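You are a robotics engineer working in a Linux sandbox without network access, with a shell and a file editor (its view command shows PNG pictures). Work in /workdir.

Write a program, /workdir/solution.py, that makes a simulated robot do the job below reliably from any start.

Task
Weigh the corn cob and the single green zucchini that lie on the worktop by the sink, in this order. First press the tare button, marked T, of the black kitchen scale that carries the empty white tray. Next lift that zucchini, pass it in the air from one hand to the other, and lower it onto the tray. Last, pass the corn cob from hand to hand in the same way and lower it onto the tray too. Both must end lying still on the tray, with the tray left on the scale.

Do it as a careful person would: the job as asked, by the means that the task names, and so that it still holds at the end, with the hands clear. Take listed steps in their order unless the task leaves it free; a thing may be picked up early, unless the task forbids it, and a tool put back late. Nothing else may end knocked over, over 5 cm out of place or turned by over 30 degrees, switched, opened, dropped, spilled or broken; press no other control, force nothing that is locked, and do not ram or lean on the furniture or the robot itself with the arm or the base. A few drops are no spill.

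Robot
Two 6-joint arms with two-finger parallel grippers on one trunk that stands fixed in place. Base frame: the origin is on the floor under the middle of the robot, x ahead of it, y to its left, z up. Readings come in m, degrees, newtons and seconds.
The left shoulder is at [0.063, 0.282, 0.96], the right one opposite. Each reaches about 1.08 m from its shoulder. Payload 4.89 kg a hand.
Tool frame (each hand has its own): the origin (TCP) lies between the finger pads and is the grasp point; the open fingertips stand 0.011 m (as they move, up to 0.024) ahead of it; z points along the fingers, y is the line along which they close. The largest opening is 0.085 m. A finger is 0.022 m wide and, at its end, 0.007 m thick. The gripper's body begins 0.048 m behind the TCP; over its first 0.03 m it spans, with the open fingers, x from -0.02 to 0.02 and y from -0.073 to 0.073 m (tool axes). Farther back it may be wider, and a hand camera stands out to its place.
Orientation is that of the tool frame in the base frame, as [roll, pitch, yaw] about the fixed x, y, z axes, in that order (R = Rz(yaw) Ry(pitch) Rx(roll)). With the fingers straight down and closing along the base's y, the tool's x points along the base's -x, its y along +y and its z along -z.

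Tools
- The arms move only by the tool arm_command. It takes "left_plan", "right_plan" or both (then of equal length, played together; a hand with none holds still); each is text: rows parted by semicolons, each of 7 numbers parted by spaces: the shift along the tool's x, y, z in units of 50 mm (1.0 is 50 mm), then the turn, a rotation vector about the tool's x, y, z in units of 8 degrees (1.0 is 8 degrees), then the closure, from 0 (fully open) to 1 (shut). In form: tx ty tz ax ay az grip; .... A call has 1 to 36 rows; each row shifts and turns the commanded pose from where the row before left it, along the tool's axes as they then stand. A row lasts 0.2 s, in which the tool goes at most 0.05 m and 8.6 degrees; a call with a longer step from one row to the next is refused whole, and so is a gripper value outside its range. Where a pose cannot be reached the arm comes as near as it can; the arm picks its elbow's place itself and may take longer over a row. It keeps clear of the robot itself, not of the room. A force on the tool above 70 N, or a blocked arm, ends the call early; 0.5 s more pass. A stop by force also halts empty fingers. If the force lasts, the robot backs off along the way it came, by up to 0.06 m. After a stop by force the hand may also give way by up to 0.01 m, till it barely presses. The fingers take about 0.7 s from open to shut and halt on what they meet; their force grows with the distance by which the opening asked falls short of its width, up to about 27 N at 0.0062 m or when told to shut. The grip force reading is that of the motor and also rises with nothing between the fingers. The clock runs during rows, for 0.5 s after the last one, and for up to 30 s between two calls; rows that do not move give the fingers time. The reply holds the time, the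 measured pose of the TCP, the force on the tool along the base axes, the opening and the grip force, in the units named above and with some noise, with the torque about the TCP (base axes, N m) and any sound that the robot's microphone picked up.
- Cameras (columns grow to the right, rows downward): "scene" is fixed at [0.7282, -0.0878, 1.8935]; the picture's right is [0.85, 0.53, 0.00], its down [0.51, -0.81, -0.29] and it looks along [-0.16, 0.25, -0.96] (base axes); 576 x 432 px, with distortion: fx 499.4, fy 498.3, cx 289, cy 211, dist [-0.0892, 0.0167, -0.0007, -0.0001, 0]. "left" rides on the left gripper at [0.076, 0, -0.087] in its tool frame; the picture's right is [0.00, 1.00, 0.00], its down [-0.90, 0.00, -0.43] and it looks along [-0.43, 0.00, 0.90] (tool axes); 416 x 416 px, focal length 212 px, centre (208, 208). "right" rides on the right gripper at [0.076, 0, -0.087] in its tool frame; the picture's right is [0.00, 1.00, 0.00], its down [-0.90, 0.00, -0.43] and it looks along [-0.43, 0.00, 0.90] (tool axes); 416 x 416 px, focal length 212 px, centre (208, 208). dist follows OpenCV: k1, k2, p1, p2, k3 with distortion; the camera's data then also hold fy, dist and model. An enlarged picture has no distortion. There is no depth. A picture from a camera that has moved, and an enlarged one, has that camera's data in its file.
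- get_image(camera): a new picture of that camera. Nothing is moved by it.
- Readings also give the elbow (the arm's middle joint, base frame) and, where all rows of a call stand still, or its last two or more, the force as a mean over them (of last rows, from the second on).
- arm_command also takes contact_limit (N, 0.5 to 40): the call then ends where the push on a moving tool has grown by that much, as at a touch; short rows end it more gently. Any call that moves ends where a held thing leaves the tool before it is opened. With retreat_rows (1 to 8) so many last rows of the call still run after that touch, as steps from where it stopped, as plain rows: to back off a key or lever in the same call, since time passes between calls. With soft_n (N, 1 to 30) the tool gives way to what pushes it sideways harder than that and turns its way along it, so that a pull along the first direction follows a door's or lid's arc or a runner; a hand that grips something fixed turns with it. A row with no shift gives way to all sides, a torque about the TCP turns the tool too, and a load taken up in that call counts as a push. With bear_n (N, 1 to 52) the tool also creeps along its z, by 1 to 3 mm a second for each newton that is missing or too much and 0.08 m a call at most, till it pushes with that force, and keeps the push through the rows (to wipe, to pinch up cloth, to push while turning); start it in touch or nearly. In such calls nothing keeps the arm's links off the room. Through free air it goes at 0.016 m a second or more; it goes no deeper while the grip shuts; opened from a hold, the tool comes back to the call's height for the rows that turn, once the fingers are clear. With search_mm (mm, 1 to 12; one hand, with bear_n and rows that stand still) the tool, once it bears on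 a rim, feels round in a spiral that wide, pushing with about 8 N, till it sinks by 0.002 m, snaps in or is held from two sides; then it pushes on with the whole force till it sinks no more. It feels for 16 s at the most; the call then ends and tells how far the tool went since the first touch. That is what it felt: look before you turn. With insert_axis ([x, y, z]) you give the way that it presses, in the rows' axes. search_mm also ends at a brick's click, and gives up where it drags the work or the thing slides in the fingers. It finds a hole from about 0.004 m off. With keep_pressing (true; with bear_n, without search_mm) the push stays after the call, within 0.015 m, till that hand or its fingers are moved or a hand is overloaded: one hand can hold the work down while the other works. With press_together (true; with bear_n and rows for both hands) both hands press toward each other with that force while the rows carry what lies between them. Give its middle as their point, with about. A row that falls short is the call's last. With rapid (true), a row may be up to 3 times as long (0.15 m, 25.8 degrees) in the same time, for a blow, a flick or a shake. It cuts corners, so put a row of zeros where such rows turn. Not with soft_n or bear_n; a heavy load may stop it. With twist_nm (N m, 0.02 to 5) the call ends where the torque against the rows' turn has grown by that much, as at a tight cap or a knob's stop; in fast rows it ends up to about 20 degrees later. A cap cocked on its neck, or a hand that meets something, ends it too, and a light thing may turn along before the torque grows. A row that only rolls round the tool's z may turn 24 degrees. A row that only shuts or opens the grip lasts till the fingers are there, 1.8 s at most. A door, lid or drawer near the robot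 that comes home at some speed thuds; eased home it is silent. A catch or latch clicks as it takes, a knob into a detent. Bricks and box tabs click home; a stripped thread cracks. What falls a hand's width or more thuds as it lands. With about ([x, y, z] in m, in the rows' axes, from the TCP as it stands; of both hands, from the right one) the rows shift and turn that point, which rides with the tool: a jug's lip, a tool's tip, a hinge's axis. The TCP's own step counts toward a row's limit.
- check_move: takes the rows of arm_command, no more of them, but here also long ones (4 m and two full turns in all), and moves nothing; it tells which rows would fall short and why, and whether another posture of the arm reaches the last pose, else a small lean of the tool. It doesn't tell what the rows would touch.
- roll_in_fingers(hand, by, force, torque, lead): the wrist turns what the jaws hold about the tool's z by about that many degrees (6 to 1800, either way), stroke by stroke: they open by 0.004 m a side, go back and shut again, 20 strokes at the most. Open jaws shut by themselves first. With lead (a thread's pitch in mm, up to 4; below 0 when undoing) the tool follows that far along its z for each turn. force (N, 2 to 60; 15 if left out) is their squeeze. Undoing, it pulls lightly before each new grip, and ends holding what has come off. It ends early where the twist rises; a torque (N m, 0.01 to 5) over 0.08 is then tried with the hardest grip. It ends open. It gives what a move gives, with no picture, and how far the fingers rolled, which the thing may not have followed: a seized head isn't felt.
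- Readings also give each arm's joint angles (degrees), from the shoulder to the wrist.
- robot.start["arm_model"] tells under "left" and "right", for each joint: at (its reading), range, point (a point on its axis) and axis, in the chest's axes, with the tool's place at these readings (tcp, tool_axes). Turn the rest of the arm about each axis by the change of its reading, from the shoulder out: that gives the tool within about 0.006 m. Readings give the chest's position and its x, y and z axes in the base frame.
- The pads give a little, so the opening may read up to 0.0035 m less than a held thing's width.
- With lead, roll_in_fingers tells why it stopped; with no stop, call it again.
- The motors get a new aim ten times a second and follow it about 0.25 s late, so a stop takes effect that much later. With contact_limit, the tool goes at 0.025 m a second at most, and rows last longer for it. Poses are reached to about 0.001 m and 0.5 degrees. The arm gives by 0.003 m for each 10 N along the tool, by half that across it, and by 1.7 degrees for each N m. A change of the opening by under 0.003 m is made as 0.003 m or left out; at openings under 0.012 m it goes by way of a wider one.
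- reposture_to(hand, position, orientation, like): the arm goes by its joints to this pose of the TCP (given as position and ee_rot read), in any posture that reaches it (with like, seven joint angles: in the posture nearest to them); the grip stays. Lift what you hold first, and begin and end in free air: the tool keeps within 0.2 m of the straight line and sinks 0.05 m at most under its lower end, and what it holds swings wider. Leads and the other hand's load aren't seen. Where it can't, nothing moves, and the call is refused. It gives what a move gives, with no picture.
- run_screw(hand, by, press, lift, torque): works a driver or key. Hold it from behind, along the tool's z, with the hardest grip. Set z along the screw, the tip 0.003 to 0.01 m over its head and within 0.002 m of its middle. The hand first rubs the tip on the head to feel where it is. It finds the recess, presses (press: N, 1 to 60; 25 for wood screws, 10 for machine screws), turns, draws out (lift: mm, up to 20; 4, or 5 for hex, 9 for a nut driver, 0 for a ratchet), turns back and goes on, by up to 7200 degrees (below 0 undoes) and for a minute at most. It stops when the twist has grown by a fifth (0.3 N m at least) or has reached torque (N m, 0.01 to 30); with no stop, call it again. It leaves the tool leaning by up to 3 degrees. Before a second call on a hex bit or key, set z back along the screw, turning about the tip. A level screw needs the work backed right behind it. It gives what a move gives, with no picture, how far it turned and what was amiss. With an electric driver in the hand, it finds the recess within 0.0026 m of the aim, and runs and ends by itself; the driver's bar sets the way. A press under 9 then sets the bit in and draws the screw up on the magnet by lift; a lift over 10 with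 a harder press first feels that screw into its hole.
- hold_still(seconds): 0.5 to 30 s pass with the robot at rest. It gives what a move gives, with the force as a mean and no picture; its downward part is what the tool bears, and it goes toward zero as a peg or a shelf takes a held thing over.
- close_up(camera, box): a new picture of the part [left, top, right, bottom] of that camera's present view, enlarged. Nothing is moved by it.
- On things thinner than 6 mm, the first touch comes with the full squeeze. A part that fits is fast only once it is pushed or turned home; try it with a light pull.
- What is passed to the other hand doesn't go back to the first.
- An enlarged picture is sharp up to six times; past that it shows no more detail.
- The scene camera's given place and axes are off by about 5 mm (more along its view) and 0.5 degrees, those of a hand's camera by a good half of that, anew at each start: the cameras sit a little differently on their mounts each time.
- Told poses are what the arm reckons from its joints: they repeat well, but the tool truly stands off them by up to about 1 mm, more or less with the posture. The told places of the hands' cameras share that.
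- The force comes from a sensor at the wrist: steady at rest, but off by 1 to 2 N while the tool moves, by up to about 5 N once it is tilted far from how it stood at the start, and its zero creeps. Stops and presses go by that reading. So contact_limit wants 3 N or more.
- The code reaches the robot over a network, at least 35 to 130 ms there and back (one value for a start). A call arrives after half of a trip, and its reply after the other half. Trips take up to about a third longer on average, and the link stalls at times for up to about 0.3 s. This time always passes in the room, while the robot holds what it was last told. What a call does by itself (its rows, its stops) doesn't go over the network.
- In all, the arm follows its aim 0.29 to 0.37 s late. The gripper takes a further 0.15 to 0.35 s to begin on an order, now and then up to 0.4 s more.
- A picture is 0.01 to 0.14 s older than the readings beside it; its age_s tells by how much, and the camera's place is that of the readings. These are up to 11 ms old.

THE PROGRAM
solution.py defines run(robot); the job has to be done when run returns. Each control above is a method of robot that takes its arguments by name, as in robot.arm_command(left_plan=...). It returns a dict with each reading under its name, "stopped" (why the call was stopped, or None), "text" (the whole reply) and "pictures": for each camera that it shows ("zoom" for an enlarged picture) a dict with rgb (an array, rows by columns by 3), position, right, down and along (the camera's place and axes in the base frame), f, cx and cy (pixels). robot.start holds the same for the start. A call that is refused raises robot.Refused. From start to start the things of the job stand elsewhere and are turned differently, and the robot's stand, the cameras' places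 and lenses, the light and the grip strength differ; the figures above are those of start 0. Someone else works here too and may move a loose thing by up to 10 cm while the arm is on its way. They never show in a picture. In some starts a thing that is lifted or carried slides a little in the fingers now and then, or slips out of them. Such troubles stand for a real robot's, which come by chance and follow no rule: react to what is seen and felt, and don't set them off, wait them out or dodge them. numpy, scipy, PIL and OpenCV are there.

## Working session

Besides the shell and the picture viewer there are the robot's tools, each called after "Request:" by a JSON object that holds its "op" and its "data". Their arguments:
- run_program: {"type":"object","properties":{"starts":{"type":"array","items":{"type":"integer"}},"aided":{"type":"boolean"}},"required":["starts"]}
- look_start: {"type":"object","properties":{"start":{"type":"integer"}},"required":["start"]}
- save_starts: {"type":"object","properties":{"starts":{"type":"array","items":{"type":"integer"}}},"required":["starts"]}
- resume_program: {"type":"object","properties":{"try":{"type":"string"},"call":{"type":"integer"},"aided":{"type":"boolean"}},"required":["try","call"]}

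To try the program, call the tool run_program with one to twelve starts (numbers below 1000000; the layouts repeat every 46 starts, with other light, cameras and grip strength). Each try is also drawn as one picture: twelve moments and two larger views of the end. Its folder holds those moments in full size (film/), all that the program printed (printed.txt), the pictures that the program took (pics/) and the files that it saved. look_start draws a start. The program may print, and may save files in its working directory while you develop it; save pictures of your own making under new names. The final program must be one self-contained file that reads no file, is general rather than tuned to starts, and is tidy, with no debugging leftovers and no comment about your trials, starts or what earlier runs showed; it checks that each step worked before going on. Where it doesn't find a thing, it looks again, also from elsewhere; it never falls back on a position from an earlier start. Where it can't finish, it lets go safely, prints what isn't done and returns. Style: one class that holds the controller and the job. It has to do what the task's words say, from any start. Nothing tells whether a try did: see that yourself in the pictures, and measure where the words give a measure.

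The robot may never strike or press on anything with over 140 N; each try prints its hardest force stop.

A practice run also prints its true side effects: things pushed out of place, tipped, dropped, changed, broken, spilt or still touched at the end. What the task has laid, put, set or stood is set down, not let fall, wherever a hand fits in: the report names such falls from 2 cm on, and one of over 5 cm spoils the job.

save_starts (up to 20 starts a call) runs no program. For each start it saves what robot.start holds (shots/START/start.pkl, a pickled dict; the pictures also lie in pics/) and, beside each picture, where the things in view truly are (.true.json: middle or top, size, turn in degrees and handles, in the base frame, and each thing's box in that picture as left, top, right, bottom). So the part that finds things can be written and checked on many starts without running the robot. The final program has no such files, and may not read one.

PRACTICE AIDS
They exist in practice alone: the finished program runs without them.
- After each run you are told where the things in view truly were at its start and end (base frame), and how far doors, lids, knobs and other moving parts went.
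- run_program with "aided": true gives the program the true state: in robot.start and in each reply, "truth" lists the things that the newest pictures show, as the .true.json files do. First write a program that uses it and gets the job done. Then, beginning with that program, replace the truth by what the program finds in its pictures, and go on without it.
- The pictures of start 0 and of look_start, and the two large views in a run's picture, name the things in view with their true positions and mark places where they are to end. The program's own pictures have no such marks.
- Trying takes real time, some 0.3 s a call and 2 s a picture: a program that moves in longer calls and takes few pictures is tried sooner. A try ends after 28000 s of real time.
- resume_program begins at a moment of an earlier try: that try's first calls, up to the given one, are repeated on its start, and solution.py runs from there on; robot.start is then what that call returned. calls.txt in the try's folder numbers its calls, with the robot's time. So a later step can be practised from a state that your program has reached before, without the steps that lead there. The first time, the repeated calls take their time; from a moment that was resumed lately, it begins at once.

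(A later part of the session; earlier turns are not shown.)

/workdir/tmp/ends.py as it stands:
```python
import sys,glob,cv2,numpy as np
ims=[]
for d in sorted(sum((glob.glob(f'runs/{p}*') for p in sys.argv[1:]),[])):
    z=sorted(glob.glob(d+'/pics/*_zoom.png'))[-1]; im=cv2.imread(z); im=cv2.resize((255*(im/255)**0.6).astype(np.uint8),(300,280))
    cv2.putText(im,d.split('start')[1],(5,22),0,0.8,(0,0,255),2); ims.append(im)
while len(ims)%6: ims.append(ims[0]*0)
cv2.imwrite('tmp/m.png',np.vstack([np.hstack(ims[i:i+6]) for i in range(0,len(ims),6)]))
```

Request:
{"op": "run_program", "data": {"starts": [207328,516568,323239,294639,781471,159678,315128,126894,155739,281354,678916,565643]}}

```text
start 207328: the program ran to its end; ended at 198 s after 87 calls; force stops 0; side effects: none; picture: runs/022_start207328/film.png
truly, at the start (base frame, m): kitchen scale tare button middle [0.764, 0.021, 0.929], slid to -0.0 (shut 0.0, open 0.002); zucchini middle [1.055, 0.185, 0.933], turned -90.0 degrees; corn tray middle [0.89, 0.076, 0.937], turned -90.0 degrees; corn cob middle [1.068, -0.168, 0.933], turned 169.0 degrees
truly, at the end (base frame, m): kitchen scale tare button middle [0.764, 0.021, 0.929], slid to -0.0 (shut 0.0, open 0.002); zucchini middle [0.857, 0.016, 0.952], turned -105.0 degrees; corn tray middle [0.89, 0.076, 0.937], turned -90.0 degrees; corn cob middle [0.928, 0.101, 0.955], turned -75.0 degrees
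truly, parts that move: kitchen scale tare button slides from 0 (shut) to 2 (open) mm: -0 at the start, -0 to 1.6 on the way, -0 at the end
The scale is tared.
The zucchini has passed from the left hand to the right.
The zucchini lies on the tray.
The corn cob has passed from the right hand to the left.
The corn cob lies on the tray.
Done: the zucchini and the corn cob lie still on the tared scale's tray.

start 516568: the program ran to its end; ended at 197 s after 85 calls; force stops 0; side effects: none; picture: runs/022_start516568/film.png
truly, at the start (base frame, m): kitchen scale tare button middle [0.797, -0.075, 0.929], slid to -0.0 (shut 0.0, open 0.002); zucchini middle [0.697, 0.244, 0.933], turned -111.0 degrees; corn tray middle [0.923, -0.02, 0.937], turned -90.0 degrees; corn cob middle [0.676, -0.286, 0.933], turned 79.0 degrees
truly, at the end (base frame, m): kitchen scale tare button middle [0.797, -0.075, 0.929], slid to -0.0 (shut 0.0, open 0.002); zucchini middle [0.897, -0.079, 0.954], turned -75.0 degrees; corn tray middle [0.923, -0.02, 0.937], turned -90.0 degrees; corn cob middle [0.947, 0.002, 0.955], turned 105.0 degrees
truly, parts that move: kitchen scale tare button slides from 0 (shut) to 2 (open) mm: -0 at the start, -0 to 1.6 on the way, -0 at the end
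The scale is tared.
The zucchini has passed from the left hand to the right.
The zucchini lies on the tray.
The corn cob has passed from the right hand to the left.
The corn cob lies on the tray.
Done: the zucchini and the corn cob lie still on the tared scale's tray.

start 323239: the program ran to its end; ended at 208 s after 88 calls; force stops 0; side effects: none; picture: runs/022_start323239/film.png
truly, at the start (base frame, m): kitchen scale tare button middle [0.814, 0.035, 0.929], slid to -0.0 (shut 0.0, open 0.002); zucchini middle [0.723, 0.318, 0.933], turned 103.0 degrees; corn tray middle [0.94, 0.09, 0.937], turned -90.0 degrees; corn cob middle [0.925, -0.17, 0.933], turned 171.0 degrees; scrubbing brush middle [0.853, -0.27, 0.952], turned -170.0 degrees
truly, at the end (base frame, m): kitchen scale tare button middle [0.814, 0.035, 0.929], slid to -0.0 (shut 0.0, open 0.002); zucchini middle [0.954, 0.005, 0.953], turned -139.0 degrees; corn tray middle [0.94, 0.09, 0.937], turned -90.0 degrees; corn cob middle [0.939, 0.109, 0.955], turned 52.0 degrees
truly, parts that move: kitchen scale tare button slides from 0 (shut) to 2 (open) mm: -0 at the start, -0 to 1.6 on the way, -0 at the end
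The scale is tared.
The zucchini has passed from the left hand to the right.
The zucchini lies on the tray.
The corn cob has passed from the right hand to the left.
The corn cob lies on the tray.
Done: the zucchini and the corn cob lie still on the tared scale's tray.

start 294639: the program ran to its end; ended at 206 s after 86 calls; force stops 0; side effects: none; picture: runs/022_start294639/film.png
truly, at the start (base frame, m): kitchen scale tare button middle [0.764, 0.065, 0.929], slid to -0.0 (shut 0.0, open 0.002); zucchini middle [0.775, 0.412, 0.933], turned 27.0 degrees; corn tray middle [0.89, 0.12, 0.937], turned -90.0 degrees; corn cob middle [0.823, -0.116, 0.933], turned 13.0 degrees; scrubbing brush middle [0.803, -0.239, 0.952], turned -170.0 degrees
truly, at the end (base frame, m): kitchen scale tare button middle [0.764, 0.065, 0.929], slid to -0.0 (shut 0.0, open 0.002); zucchini middle [0.922, 0.059, 0.954], turned -104.0 degrees; corn tray middle [0.89, 0.12, 0.937], turned -90.0 degrees; corn cob middle [0.856, 0.13, 0.955], turned 82.0 degrees
truly, parts that move: kitchen scale tare button slides from 0 (shut) to 2 (open) mm: -0 at the start, -0 to 1.6 on the way, -0 at the end
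The scale is tared.
The zucchini has passed from the left hand to the right.
The zucchini lies on the tray.
The corn cob has passed from the right hand to the left.
The corn cob lies on the tray.
Done: the zucchini and the corn cob lie still on the tared scale's tray.

start 781471: the program ran to its end; ended at 212 s after 88 calls; force stops 0; side effects: none; picture: runs/022_start781471/film.png
truly, at the start (base frame, m): kitchen scale tare button middle [0.764, 0.158, 0.929], slid to -0.0 (shut 0.0, open 0.002); zucchini middle [0.678, 0.392, 0.933], turned -117.0 degrees; corn tray middle [0.89, 0.213, 0.937], turned -90.0 degrees; corn cob middle [0.782, -0.019, 0.933], turned -156.0 degrees
truly, at the end (base frame, m): kitchen scale tare button middle [0.764, 0.158, 0.929], slid to -0.0 (shut 0.0, open 0.002); zucchini middle [0.916, 0.147, 0.953], turned -122.0 degrees; corn tray middle [0.89, 0.213, 0.937], turned -90.0 degrees; corn cob middle [0.871, 0.232, 0.955], turned 67.0 degrees
truly, parts that move: kitchen scale tare button slides from 0 (shut) to 2 (open) mm: -0 at the start, -0 to 1.6 on the way, -0 at the end
The scale is tared.
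The zucchini has passed from the left hand to the right.
The zucchini lies on the tray.
The corn cob has passed from the right hand to the left.
The corn cob lies on the tray.
Done: the zucchini and the corn cob lie still on the tared scale's tray.

start 159678: the program ran to its end; ended at 206 s after 87 calls; force stops 0; side effects: none; picture: runs/022_start159678/film.png
truly, at the start (base frame, m): kitchen scale tare button middle [0.764, -0.099, 0.929], slid to -0.0 (shut 0.0, open 0.002); zucchini middle [0.745, 0.19, 0.933], turned -179.0 degrees; corn tray middle [0.89, -0.044, 0.937], turned -90.0 degrees; corn cob middle [0.822, -0.263, 0.933], turned -12.0 degrees; scrubbing brush middle [0.803, -0.404, 0.952], turned -170.0 degrees; sponge middle [0.77, -0.53, 0.926]
truly, at the end (base frame, m): kitchen scale tare button middle [0.764, -0.099, 0.929], slid to -0.0 (shut 0.0, open 0.002); zucchini middle [0.922, -0.085, 0.953], turned -104.0 degrees; corn tray middle [0.89, -0.044, 0.937], turned -90.0 degrees; corn cob middle [0.855, -0.033, 0.955], turned -89.0 degrees
truly, parts that move: kitchen scale tare button slides from 0 (shut) to 2 (open) mm: -0 at the start, -0 to 1.6 on the way, -0 at the end
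The scale is tared.
The zucchini has passed from the left hand to the right.
The zucchini lies on the tray.
The corn cob has passed from the right hand to the left.
The corn cob lies on the tray.
Done: the zucchini and the corn cob lie still on the tared scale's tray.

start 315128: the program ran to its end; ended at 192 s after 86 calls; force stops 0; side effects: none; picture: runs/022_start315128/film.png
truly, at the start (base frame, m): kitchen scale tare button middle [0.873, -0.075, 0.929], slid to -0.0 (shut 0.0, open 0.002); zucchini middle [0.803, 0.125, 0.933], turned 166.0 degrees; corn tray middle [0.999, -0.02, 0.937], turned -90.0 degrees; corn cob middle [0.831, -0.25, 0.933], turned -177.0 degrees
truly, at the end (base frame, m): kitchen scale tare button middle [0.873, -0.075, 0.929], slid to -0.0 (shut 0.0, open 0.002); zucchini middle [0.998, -0.097, 0.953], turned 163.0 degrees; corn tray middle [0.999, -0.02, 0.937], turned -90.0 degrees; corn cob middle [0.998, 0.019, 0.955], turned -52.0 degrees
truly, parts that move: kitchen scale tare button slides from 0 (shut) to 2 (open) mm: -0 at the start, -0 to 1.7 on the way, -0 at the end
The scale is tared.
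The zucchini has passed from the left hand to the right.
The zucchini lies on the tray.
The corn cob has passed from the right hand to the left.
The corn cob lies on the tray.
Done: the zucchini and the corn cob lie still on the tared scale's tray.

start 126894: the program ran to its end; ended at 198 s after 86 calls; force stops 0; side effects: none; picture: runs/022_start126894/film.png
truly, at the start (base frame, m): kitchen scale tare button middle [0.849, -0.025, 0.929], slid to -0.0 (shut 0.0, open 0.002); zucchini middle [0.793, 0.215, 0.933], turned -90.0 degrees; corn tray middle [0.975, 0.03, 0.937], turned -90.0 degrees; corn cob middle [0.888, -0.203, 0.933], turned -167.0 degrees; scrubbing brush middle [0.888, -0.33, 0.952], turned -170.0 degrees
truly, at the end (base frame, m): kitchen scale tare button middle [0.849, -0.025, 0.929], slid to -0.0 (shut 0.0, open 0.002); zucchini middle [0.975, -0.038, 0.952], turned -11.0 degrees; corn tray middle [0.975, 0.03, 0.937], turned -90.0 degrees; corn cob middle [0.983, 0.069, 0.955], turned -52.0 degrees
truly, parts that move: kitchen scale tare button slides from 0 (shut) to 2 (open) mm: -0 at the start, -0 to 1.7 on the way, -0 at the end
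The scale is tared.
The zucchini has passed from the left hand to the right.
The zucchini lies on the tray.
The corn cob has passed from the right hand to the left.
The corn cob lies on the tray.
Done: the zucchini and the corn cob lie still on the tared scale's tray.

start 155739: the program ran to its end; ended at 206 s after 90 calls; force stops 0; side effects: none; picture: runs/022_start155739/film.png
truly, at the start (base frame, m): kitchen scale tare button middle [0.764, -0.178, 0.929], slid to -0.0 (shut 0.0, open 0.002); zucchini middle [0.785, 0.189, 0.933], turned -129.0 degrees; corn tray middle [0.89, -0.123, 0.937], turned -90.0 degrees; corn cob middle [0.817, -0.336, 0.933], turned -173.0 degrees; scrubbing brush middle [0.803, -0.483, 0.952], turned -170.0 degrees; kitchen scale middle [0.85, -0.123, 0.919], turned -90.0 degrees; sponge middle [0.77, -0.63, 0.926]
truly, at the end (base frame, m): kitchen scale tare button middle [0.764, -0.178, 0.929], slid to -0.0 (shut 0.0, open 0.002); zucchini middle [0.851, -0.184, 0.953], turned -75.0 degrees; corn tray middle [0.89, -0.123, 0.937], turned -90.0 degrees; corn cob middle [0.885, -0.08, 0.955], turned 128.0 degrees
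truly, parts that move: kitchen scale tare button slides from 0 (shut) to 2 (open) mm: -0 at the start, -0 to 1.6 on the way, -0 at the end
The scale is tared.
The zucchini has passed from the left hand to the right.
The zucchini lies on the tray.
The corn cob has passed from the right hand to the left.
The corn cob lies on the tray.
Done: the zucchini and the corn cob lie still on the tared scale's tray.

start 281354: the program ran to its end; ended at 191 s after 85 calls; force stops 0; side effects: none; picture: runs/022_start281354/film.png
truly, at the start (base frame, m): kitchen scale tare button middle [0.764, 0.06, 0.929], slid to -0.0 (shut 0.0, open 0.002); zucchini middle [0.646, 0.339, 0.933], turned -28.0 degrees; corn tray middle [0.89, 0.115, 0.937], turned -90.0 degrees; corn cob middle [0.666, -0.106, 0.933], turned -9.0 degrees
truly, at the end (base frame, m): kitchen scale tare button middle [0.764, 0.06, 0.929], slid to -0.0 (shut 0.0, open 0.002); zucchini middle [0.918, 0.073, 0.954], turned -104.0 degrees; corn tray middle [0.89, 0.115, 0.937], turned -90.0 degrees; corn cob middle [0.855, 0.125, 0.955], turned 82.0 degrees
truly, parts that move: kitchen scale tare button slides from 0 (shut) to 2 (open) mm: -0 at the start, -0 to 1.6 on the way, -0 at the end; sink unit cupboard door turns from 0 (shut) to 94 (open) degrees: 0 at the start, 0 to 0 on the way, 0 at the end
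The scale is tared.
The zucchini has passed from the left hand to the right.
The zucchini lies on the tray.
The corn cob has passed from the right hand to the left.
The corn cob lies on the tray.
Done: the zucchini and the corn cob lie still on the tared scale's tray.

start 678916: the program ran to its end; ended at 205 s after 90 calls; force stops 0; side effects: none; picture: runs/022_start678916/film.png
truly, at the start (base frame, m): kitchen scale tare button middle [0.764, 0.114, 0.929], slid to -0.0 (shut 0.0, open 0.002); zucchini middle [0.694, 0.354, 0.933], turned -148.0 degrees; corn tray middle [0.89, 0.169, 0.937], turned -90.0 degrees; corn cob middle [0.661, -0.065, 0.933], turned 177.0 degrees; scrubbing brush middle [0.803, -0.19, 0.952], turned -170.0 degrees
truly, at the end (base frame, m): kitchen scale tare button middle [0.764, 0.114, 0.929], slid to -0.0 (shut 0.0, open 0.002); zucchini middle [0.896, 0.09, 0.953], turned -135.0 degrees; corn tray middle [0.89, 0.169, 0.937], turned -90.0 degrees; corn cob middle [0.883, 0.199, 0.955], turned 59.0 degrees
truly, parts that move: kitchen scale tare button slides from 0 (shut) to 2 (open) mm: -0 at the start, -0 to 1.6 on the way, -0 at the end; sink unit cupboard door turns from 0 (shut) to 94 (open) degrees: 0 at the start, 0 to 0 on the way, 0 at the end
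The scale is tared.
The zucchini has passed from the left hand to the right.
The zucchini lies on the tray.
The corn cob has passed from the right hand to the left.
The corn cob lies on the tray.
Done: the zucchini and the corn cob lie still on the tared scale's tray.

start 565643: the program ran to its end; ended at 195 s after 86 calls; force stops 0; side effects: none; picture: runs/022_start565643/film.png
truly, at the start (base frame, m): kitchen scale tare button middle [0.814, 0.027, 0.929], slid to -0.0 (shut 0.0, open 0.002); zucchini middle [1.075, 0.332, 0.933], turned -175.0 degrees; corn tray middle [0.94, 0.082, 0.937], turned -90.0 degrees; corn cob middle [0.932, -0.173, 0.933], turned 179.0 degrees
truly, at the end (base frame, m): kitchen scale tare button middle [0.814, 0.027, 0.929], slid to -0.0 (shut 0.0, open 0.002); zucchini middle [0.971, 0.024, 0.955], turned 61.0 degrees; corn tray middle [0.94, 0.082, 0.937], turned -90.0 degrees; corn cob middle [0.903, 0.09, 0.955], turned -97.0 degrees
truly, parts that move: kitchen scale tare button slides from 0 (shut) to 2 (open) mm: -0 at the start, -0 to 1.6 on the way, -0 at the end
The scale is tared.
The zucchini has passed from the left hand to the right.
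The zucchini lies on the tray.
The corn cob has passed from the right hand to the left.
The corn cob lies on the tray.
Done: the zucchini and the corn cob lie still on the tared scale's tray.
```

Request:
{"op": "run_program", "data": {"starts": [440881,175259,774587,775362,238072,70617,318315,152854,775442,508495,496629,290463]}}

```text
start 440881: the program ran to its end; ended at 201 s after 87 calls; force stops 0; side effects: none; picture: runs/023_start440881/film.png
truly, at the start (base frame, m): kitchen scale tare button middle [0.806, -0.025, 0.929], slid to -0.0 (shut 0.0, open 0.002); zucchini middle [0.728, 0.224, 0.933], turned 30.0 degrees; corn tray middle [0.932, 0.03, 0.937], turned -90.0 degrees; corn cob middle [0.927, -0.24, 0.933], turned 0.0 degrees; scrubbing brush middle [0.845, -0.33, 0.952], turned -170.0 degrees
truly, at the end (base frame, m): kitchen scale tare button middle [0.806, -0.025, 0.929], slid to -0.0 (shut 0.0, open 0.002); zucchini middle [0.961, 0.011, 0.954], turned -103.0 degrees; corn tray middle [0.932, 0.03, 0.937], turned -90.0 degrees; corn cob middle [0.896, 0.052, 0.955], turned -97.0 degrees
truly, parts that move: kitchen scale tare button slides from 0 (shut) to 2 (open) mm: -0 at the start, -0 to 1.6 on the way, -0 at the end
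The scale is tared.
The zucchini has passed from the left hand to the right.
The zucchini lies on the tray.
The corn cob has passed from the right hand to the left.
The corn cob lies on the tray.
Done: the zucchini and the corn cob lie still on the tared scale's tray.

start 175259: the program ran to its end; ended at 206 s after 85 calls; force stops 0; side effects: none; picture: runs/023_start175259/film.png
truly, at the start (base frame, m): kitchen scale tare button middle [0.814, -0.036, 0.929], slid to -0.0 (shut 0.0, open 0.002); zucchini middle [0.672, 0.194, 0.933], turned -97.0 degrees; corn tray middle [0.94, 0.019, 0.937], turned -90.0 degrees; corn cob middle [0.869, -0.221, 0.933], turned 20.0 degrees; scrubbing brush middle [0.853, -0.341, 0.952], turned -170.0 degrees
truly, at the end (base frame, m): kitchen scale tare button middle [0.814, -0.036, 0.929], slid to -0.0 (shut 0.0, open 0.002); zucchini middle [0.969, -0.022, 0.954], turned -103.0 degrees; corn tray middle [0.94, 0.019, 0.937], turned -90.0 degrees; corn cob middle [0.905, 0.028, 0.955], turned 83.0 degrees
truly, parts that move: kitchen scale tare button slides from 0 (shut) to 2 (open) mm: -0 at the start, -0 to 1.7 on the way, -0 at the end
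The scale is tared.
The zucchini has passed from the left hand to the right.
The zucchini lies on the tray.
The corn cob has passed from the right hand to the left.
The corn cob lies on the tray.
Done: the zucchini and the corn cob lie still on the tared scale's tray.

start 774587: the program ran to its end; ended at 195 s after 85 calls; force stops 0; side effects: none; picture: runs/023_start774587/film.png
truly, at the start (base frame, m): kitchen scale tare button middle [0.764, -0.047, 0.929], slid to -0.0 (shut 0.0, open 0.002); zucchini middle [0.895, 0.227, 0.933], turned -31.0 degrees; corn tray middle [0.89, 0.008, 0.937], turned -90.0 degrees; corn cob middle [0.652, -0.133, 0.933], turned 5.0 degrees; scrubbing brush middle [0.803, -0.352, 0.952], turned -170.0 degrees; kitchen scale middle [0.85, 0.008, 0.919], turned -90.0 degrees
truly, at the end (base frame, m): kitchen scale tare button middle [0.764, -0.047, 0.929], slid to -0.0 (shut 0.0, open 0.002); zucchini middle [0.853, -0.052, 0.952], turned -74.0 degrees; corn tray middle [0.89, 0.008, 0.937], turned -90.0 degrees; corn cob middle [0.908, 0.031, 0.955], turned 113.0 degrees
truly, parts that move: kitchen scale tare button slides from 0 (shut) to 2 (open) mm: -0 at the start, -0 to 1.6 on the way, -0 at the end; sink unit cupboard door turns from 0 (shut) to 94 (open) degrees: 0 at the start, 0 to 0 on the way, 0 at the end
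The scale is tared.
The zucchini has passed from the left hand to the right.
The zucchini lies on the tray.
The corn cob has passed from the right hand to the left.
The corn cob lies on the tray.
Done: the zucchini and the corn cob lie still on the tared scale's tray.

start 775362: the program ran to its end; ended at 203 s after 90 calls; force stops 0; side effects: none; picture: runs/023_start775362/film.png
truly, at the start (base frame, m): kitchen scale tare button middle [0.853, -0.075, 0.929], slid to -0.0 (shut 0.0, open 0.002); zucchini middle [0.841, 0.245, 0.933], turned 160.0 degrees; corn tray middle [0.979, -0.02, 0.937], turned -90.0 degrees; corn cob middle [0.738, -0.258, 0.933], turned 12.0 degrees
truly, at the end (base frame, m): kitchen scale tare button middle [0.853, -0.075, 0.929], slid to -0.0 (shut 0.0, open 0.002); zucchini middle [0.979, -0.106, 0.953], turned 165.0 degrees; corn tray middle [0.979, -0.02, 0.937], turned -90.0 degrees; corn cob middle [0.978, 0.012, 0.955], turned 128.0 degrees
truly, parts that move: kitchen scale tare button slides from 0 (shut) to 2 (open) mm: -0 at the start, -0 to 1.6 on the way, -0 at the end
The scale is tared.
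The zucchini has passed from the left hand to the right.
The zucchini lies on the tray.
The corn cob has passed from the right hand to the left.
The corn cob lies on the tray.
Done: the zucchini and the corn cob lie still on the tared scale's tray.

start 238072: the program ran to its end; ended at 214 s after 88 calls; force stops 0; side effects: none; picture: runs/023_start238072/film.png
truly, at the start (base frame, m): kitchen scale tare button middle [0.764, -0.116, 0.929], slid to -0.0 (shut 0.0, open 0.002); zucchini middle [0.656, 0.235, 0.933], turned -80.0 degrees; corn tray middle [0.89, -0.061, 0.937], turned -90.0 degrees; corn cob middle [0.664, -0.217, 0.933], turned -165.0 degrees; scrubbing brush middle [0.803, -0.421, 0.952], turned -170.0 degrees
truly, at the end (base frame, m): kitchen scale tare button middle [0.764, -0.116, 0.929], slid to -0.0 (shut 0.0, open 0.002); zucchini middle [0.931, -0.104, 0.952], turned 74.0 degrees; corn tray middle [0.89, -0.061, 0.937], turned -90.0 degrees; corn cob middle [0.853, -0.048, 0.955], turned 89.0 degrees
truly, parts that move: kitchen scale tare button slides from 0 (shut) to 2 (open) mm: -0 at the start, -0 to 1.5 on the way, -0 at the end
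The scale is tared.
The zucchini has passed from the left hand to the right.
The zucchini lies on the tray.
The corn cob has passed from the right hand to the left.
The corn cob lies on the tray.
Done: the zucchini and the corn cob lie still on the tared scale's tray.

start 70617: the program ran to its end; ended at 198 s after 85 calls; force stops 0; side effects: none; picture: runs/023_start70617/film.png
truly, at the start (base frame, m): kitchen scale tare button middle [0.682, -0.075, 0.929], slid to -0.0 (shut 0.0, open 0.002); zucchini middle [0.806, 0.211, 0.933], turned -103.0 degrees; corn tray middle [0.808, -0.02, 0.937], turned -90.0 degrees; corn cob middle [0.679, -0.264, 0.933], turned -174.0 degrees; scrubbing brush middle [0.721, -0.38, 0.952], turned -170.0 degrees; kitchen scale middle [0.768, -0.02, 0.919], turned -90.0 degrees
truly, at the end (base frame, m): kitchen scale tare button middle [0.682, -0.075, 0.929], slid to -0.0 (shut 0.0, open 0.002); zucchini middle [0.843, -0.08, 0.953], turned -105.0 degrees; corn tray middle [0.808, -0.02, 0.937], turned -90.0 degrees; corn cob middle [0.786, -0.022, 0.955], turned -97.0 degrees
truly, parts that move: kitchen scale tare button slides from 0 (shut) to 2 (open) mm: -0 at the start, -0 to 1.6 on the way, -0 at the end; sink unit cupboard door turns from 0 (shut) to 94 (open) degrees: 0 at the start, 0 to 0 on the way, 0 at the end
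The scale is tared.
The zucchini has passed from the left hand to the right.
The zucchini lies on the tray.
The corn cob has passed from the right hand to the left.
The corn cob lies on the tray.
Done: the zucchini and the corn cob lie still on the tared scale's tray.

start 318315: the program ran to its end; ended at 211 s after 88 calls; force stops 0; side effects: none; picture: runs/023_start318315/film.png
truly, at the start (base frame, m): kitchen scale tare button middle [0.814, -0.09, 0.929], slid to -0.0 (shut 0.0, open 0.002); zucchini middle [0.743, 0.168, 0.933], turned -124.0 degrees; corn tray middle [0.94, -0.035, 0.937], turned -90.0 degrees; corn cob middle [0.909, -0.29, 0.933], turned -172.0 degrees
truly, at the end (base frame, m): kitchen scale tare button middle [0.814, -0.09, 0.929], slid to -0.0 (shut 0.0, open 0.002); zucchini middle [0.974, -0.096, 0.953], turned -105.0 degrees; corn tray middle [0.94, -0.035, 0.937], turned -90.0 degrees; corn cob middle [0.908, -0.022, 0.955], turned 83.0 degrees
truly, parts that move: kitchen scale tare button slides from 0 (shut) to 2 (open) mm: -0 at the start, -0 to 1.6 on the way, -0 at the end
The scale is tared.
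The zucchini has passed from the left hand to the right.
The zucchini lies on the tray.
The corn cob has passed from the right hand to the left.
The corn cob lies on the tray.
Done: the zucchini and the corn cob lie still on the tared scale's tray.

start 152854: the program ran to its end; ended at 203 s after 87 calls; force stops 0; side effects: none; picture: runs/023_start152854/film.png
truly, at the start (base frame, m): kitchen scale tare button middle [0.693, -0.125, 0.929], slid to -0.0 (shut 0.0, open 0.002); zucchini middle [0.748, 0.231, 0.933], turned -22.0 degrees; corn tray middle [0.819, -0.07, 0.937], turned -90.0 degrees; corn cob middle [0.927, -0.283, 0.933], turned 9.0 degrees; kitchen scale middle [0.779, -0.07, 0.919], turned -90.0 degrees
truly, at the end (base frame, m): kitchen scale tare button middle [0.693, -0.125, 0.929], slid to -0.0 (shut 0.0, open 0.002); zucchini middle [0.855, -0.089, 0.952], turned -103.0 degrees; corn tray middle [0.819, -0.07, 0.937], turned -90.0 degrees; corn cob middle [0.786, -0.06, 0.955], turned -98.0 degrees
truly, parts that move: kitchen scale tare button slides from 0 (shut) to 2 (open) mm: -0 at the start, -0 to 1.6 on the way, -0 at the end
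The scale is tared.
The zucchini has passed from the left hand to the right.
The zucchini lies on the tray.
The corn cob has passed from the right hand to the left.
The corn cob lies on the tray.
Done: the zucchini and the corn cob lie still on the tared scale's tray.

start 775442: the program ran to its end; ended at 219 s after 89 calls; force stops 0; side effects: none; picture: runs/023_start775442/film.png
truly, at the start (base frame, m): kitchen scale tare button middle [0.842, -0.075, 0.929], slid to -0.0 (shut 0.0, open 0.002); zucchini middle [1.001, 0.185, 0.933], turned 14.0 degrees; corn tray middle [0.968, -0.02, 0.937], turned -90.0 degrees; corn cob middle [0.769, -0.207, 0.933], turned 89.0 degrees; scrubbing brush middle [0.881, -0.38, 0.952], turned -170.0 degrees; sponge middle [0.77, -0.58, 0.926]
truly, at the end (base frame, m): kitchen scale tare button middle [0.842, -0.075, 0.929], slid to -0.0 (shut 0.0, open 0.002); zucchini middle [0.953, -0.086, 0.955], turned 136.0 degrees; corn tray middle [0.968, -0.02, 0.937], turned -90.0 degrees; corn cob middle [0.965, 0.012, 0.955], turned -53.0 degrees
truly, parts that move: kitchen scale tare button slides from 0 (shut) to 2 (open) mm: -0 at the start, -0 to 1.6 on the way, -0 at the end
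The scale is tared.
The zucchini has passed from the left hand to the right.
The zucchini lies on the tray.
The corn cob has passed from the right hand to the left.
The corn cob lies on the tray.
Done: the zucchini and the corn cob lie still on the tared scale's tray.

start 508495: the program ran to its end; ended at 206 s after 87 calls; force stops 0; side effects: none; picture: runs/023_start508495/film.png
truly, at the start (base frame, m): kitchen scale tare button middle [0.764, -0.174, 0.929], slid to -0.0 (shut 0.0, open 0.002); zucchini middle [0.665, 0.011, 0.933], turned 121.0 degrees; corn tray middle [0.89, -0.119, 0.937], turned -90.0 degrees; corn cob middle [1.022, -0.384, 0.933], turned -133.0 degrees; scrubbing brush middle [0.803, -0.479, 0.952], turned -170.0 degrees
truly, at the end (base frame, m): kitchen scale tare button middle [0.764, -0.174, 0.929], slid to -0.0 (shut 0.0, open 0.002); zucchini middle [0.855, -0.182, 0.953], turned -75.0 degrees; corn tray middle [0.89, -0.119, 0.937], turned -90.0 degrees; corn cob middle [0.908, -0.1, 0.955], turned -67.0 degrees
truly, parts that move: kitchen scale tare button slides from 0 (shut) to 2 (open) mm: -0 at the start, -0 to 1.6 on the way, -0 at the end
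The scale is tared.
The zucchini has passed from the left hand to the right.
The zucchini lies on the tray.
The corn cob has passed from the right hand to the left.
The corn cob lies on the tray.
Done: the zucchini and the corn cob lie still on the tared scale's tray.

start 496629: the program ran to its end; ended at 209 s after 86 calls; force stops 0; side effects: none; picture: runs/023_start496629/film.png
truly, at the start (base frame, m): kitchen scale tare button middle [0.778, -0.125, 0.929], slid to -0.0 (shut 0.0, open 0.002); zucchini middle [0.972, 0.225, 0.933], turned -128.0 degrees; corn tray middle [0.904, -0.07, 0.937], turned -90.0 degrees; corn cob middle [0.959, -0.293, 0.933], turned 171.0 degrees; scrubbing brush middle [0.817, -0.43, 0.952], turned -170.0 degrees; kitchen scale middle [0.864, -0.07, 0.919], turned -90.0 degrees
truly, at the end (base frame, m): kitchen scale tare button middle [0.778, -0.125, 0.929], slid to -0.0 (shut 0.0, open 0.002); zucchini middle [0.876, -0.133, 0.954], turned 89.0 degrees; corn tray middle [0.904, -0.07, 0.937], turned -90.0 degrees; corn cob middle [0.917, -0.041, 0.955], turned -60.0 degrees
truly, parts that move: kitchen scale tare button slides from 0 (shut) to 2 (open) mm: -0 at the start, -0 to 1.7 on the way, -0 at the end
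The scale is tared.
The zucchini has passed from the left hand to the right.
The zucchini lies on the tray.
The corn cob has passed from the right hand to the left.
The corn cob lies on the tray.
Done: the zucchini and the corn cob lie still on the tared scale's tray.

start 290463: the program ran to its end; ended at 198 s after 86 calls; force stops 0; side effects: none; picture: runs/023_start290463/film.png
truly, at the start (base frame, m): kitchen scale tare button middle [0.764, 0.098, 0.929], slid to -0.0 (shut 0.0, open 0.002); zucchini middle [0.847, 0.372, 0.933], turned 180.0 degrees; corn tray middle [0.89, 0.153, 0.937], turned -90.0 degrees; corn cob middle [1.029, -0.104, 0.933], turned 32.0 degrees; scrubbing brush middle [0.803, -0.207, 0.952], turned -170.0 degrees; kitchen scale middle [0.85, 0.153, 0.919], turned -90.0 degrees
truly, at the end (base frame, m): kitchen scale tare button middle [0.764, 0.098, 0.929], slid to -0.0 (shut 0.0, open 0.002); zucchini middle [0.91, 0.093, 0.953], turned -122.0 degrees; corn tray middle [0.89, 0.153, 0.937], turned -90.0 degrees; corn cob middle [0.863, 0.174, 0.955], turned 76.0 degrees
truly, parts that move: kitchen scale tare button slides from 0 (shut) to 2 (open) mm: -0 at the start, -0 to 1.6 on the way, -0 at the end
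The scale is tared.
The zucchini has passed from the left hand to the right.
The zucchini lies on the tray.
The corn cob has passed from the right hand to the left.
The corn cob lies on the tray.
Done: the zucchini and the corn cob lie still on the tared scale's tray.
```

```bash
cd /workdir && python tmp/ends.py 022 023; cmp solution.py runs/023_start290463/solution.py && echo same; grep -n -i -E "open\(|import |pickle|truth|debug|TODO|TUNE|start [0-9]|earlier|trial" solution.py; grep -c '^class ' solution.py; awk 'length>100' solution.py | wc -l; for d in runs/022* runs/023*; do echo -n "${d##*start}:$(ls $d/pics | grep -c -E '(left|right).png') "; done
```

```text
same
7:from types import SimpleNamespace
9:import cv2
10:import numpy as np
11:from numpy.linalg import inv, norm
12:from scipy.spatial import cKDTree
13:from scipy.spatial.transform import Rotation
1331:                    trials = parameters + size * moves
1332:                    scores = [score(trial, blur) for trial in trials]
1335:                    best, parameters = max(scores), trials[np.argmax(scores)]
1
0
126894:20 155739:22 159678:20 207328:20 281354:20 294639:20 315128:20 323239:20 516568:20 565643:20 678916:22 781471:20 152854:20 175259:20 238072:20 290463:20 318315:20 440881:20 496629:20 508495:20 70617:20 774587:20 775362:22 775442:20 
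```

View /workdir/tmp/m.png

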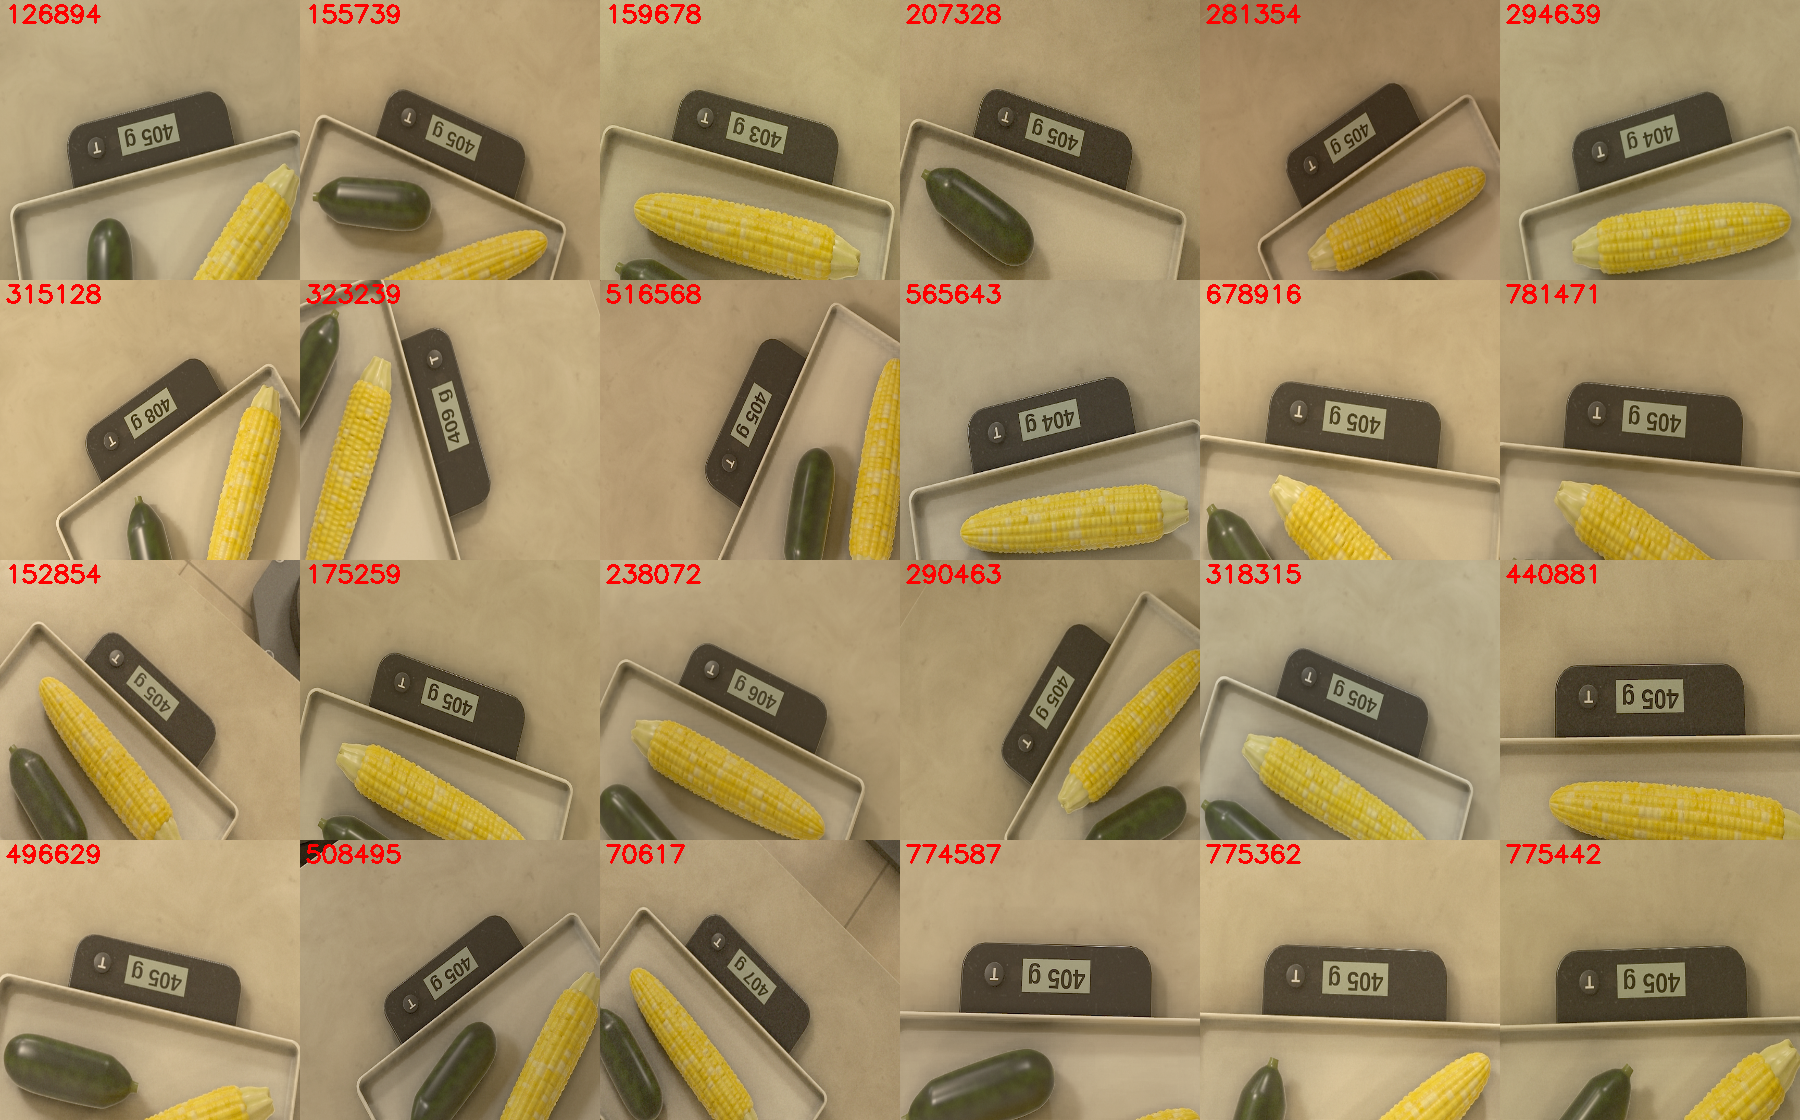

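```bash
cd /workdir && python - <<'E'
import cv2,glob,re,numpy as np
rows=[]
for d in ('022_start155739','022_start678916','023_start775362'):
    f=[x for x in sorted(glob.glob(f'runs/{d}/pics/*.png')) if re.search('left|right',x)][6:]
    ims=[]
    for x in f:
        im=cv2.resize((255*(cv2.imread(x)/255)**0.6).astype(np.uint8),(235,235),interpolation=cv2.INTER_AREA); cv2.putText(im,d[9:]+' '+x.split('/')[-1][:-4],(3,14),0,0.45,(0,0,255),1); ims.append(im)
    ims+=[ims[0]*0]*(16-len(ims)); rows+=[np.hstack(ims[:8]),np.hstack(ims[8:16])]
cv2.imwrite('tmp/m.png',np.vstack(rows))
E
```

```text
(no output)
```

View /workdir/tmp/m.png

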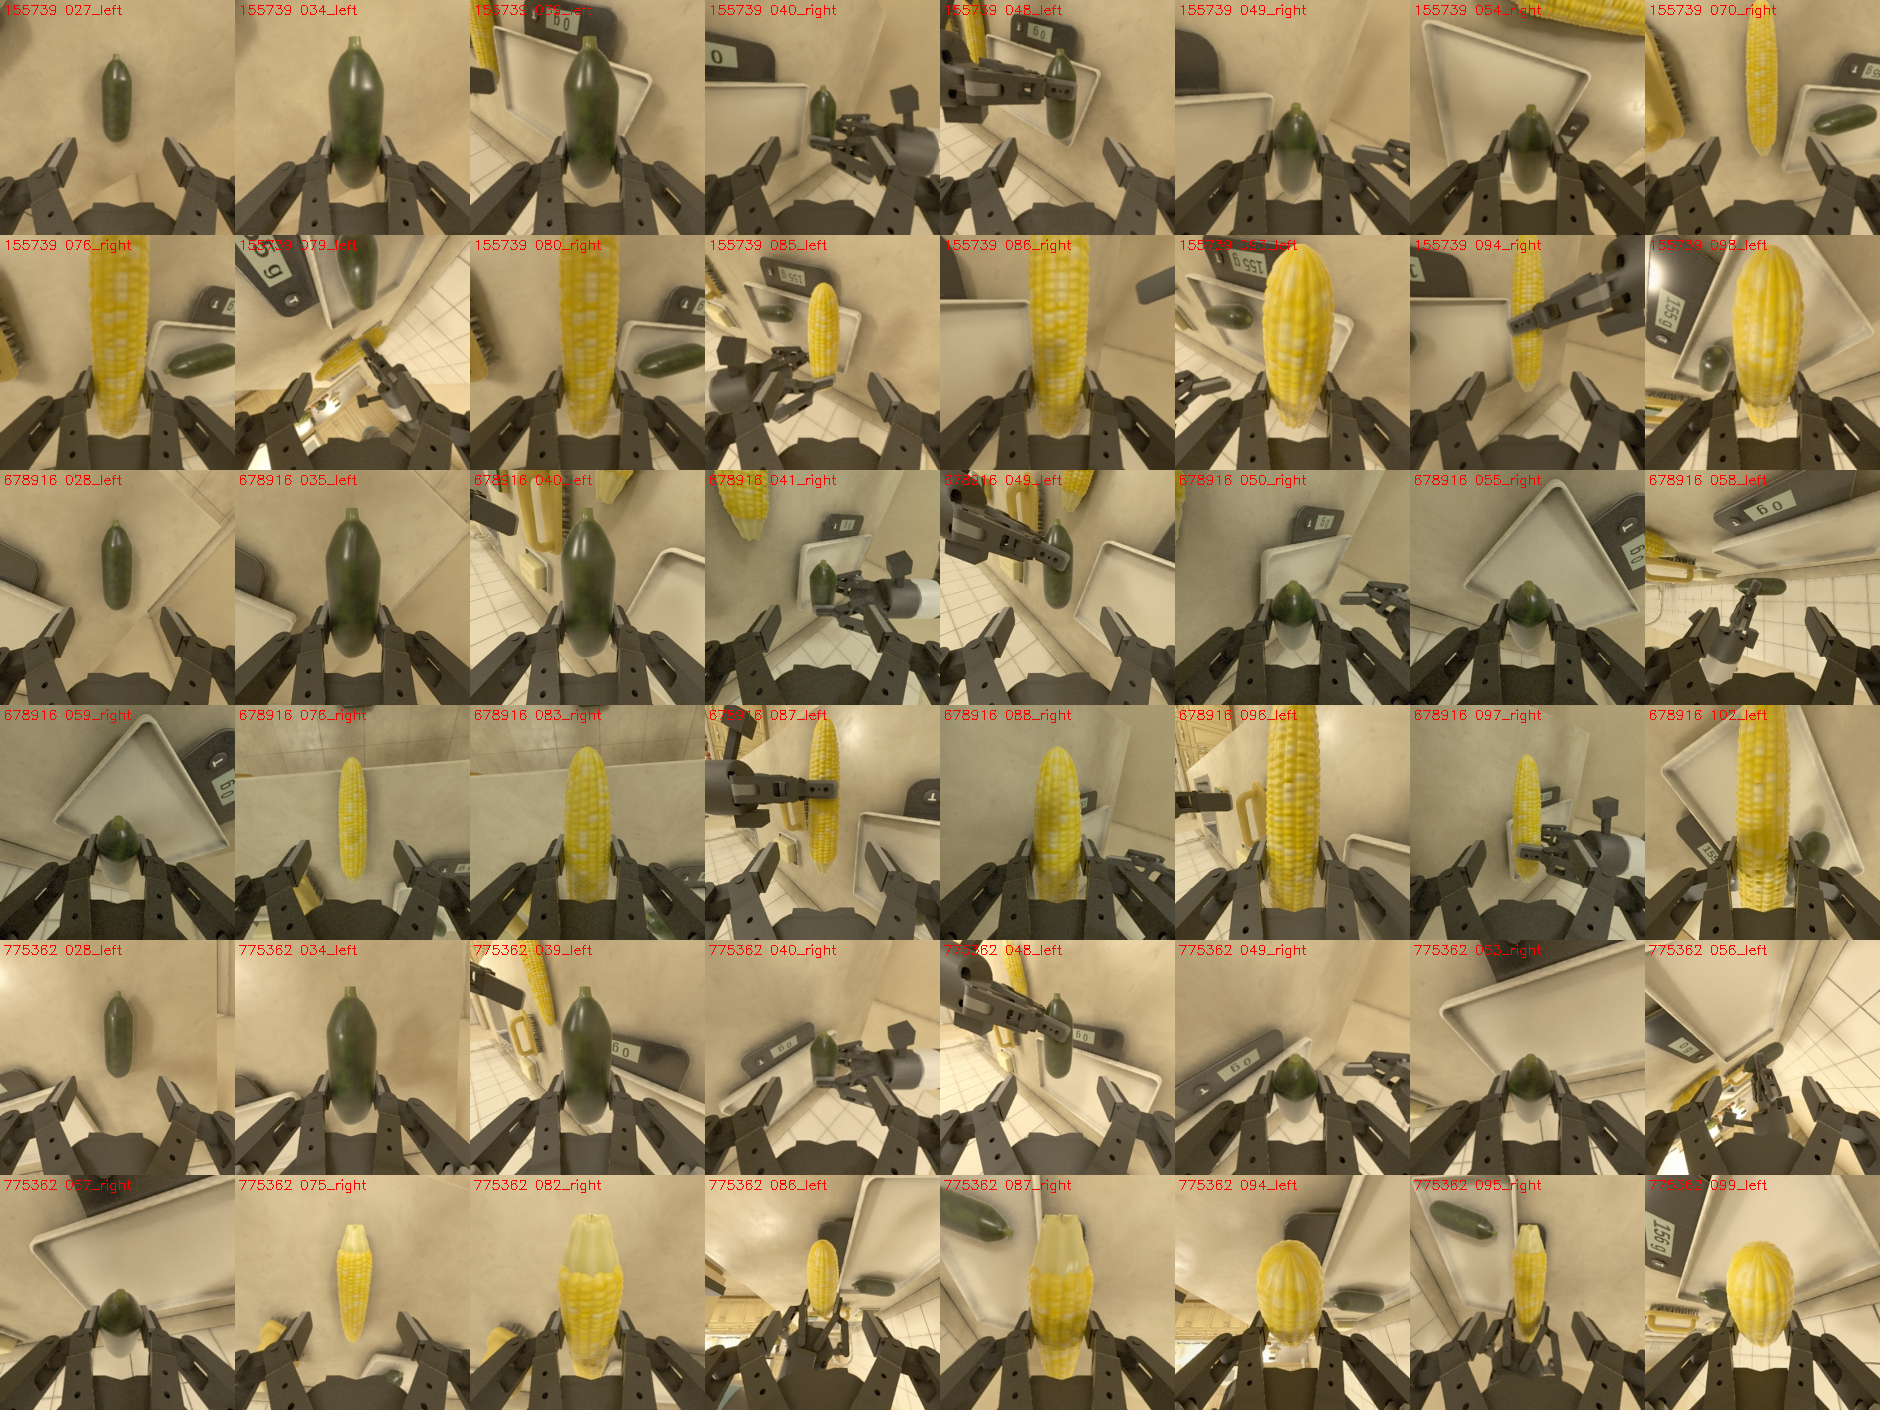

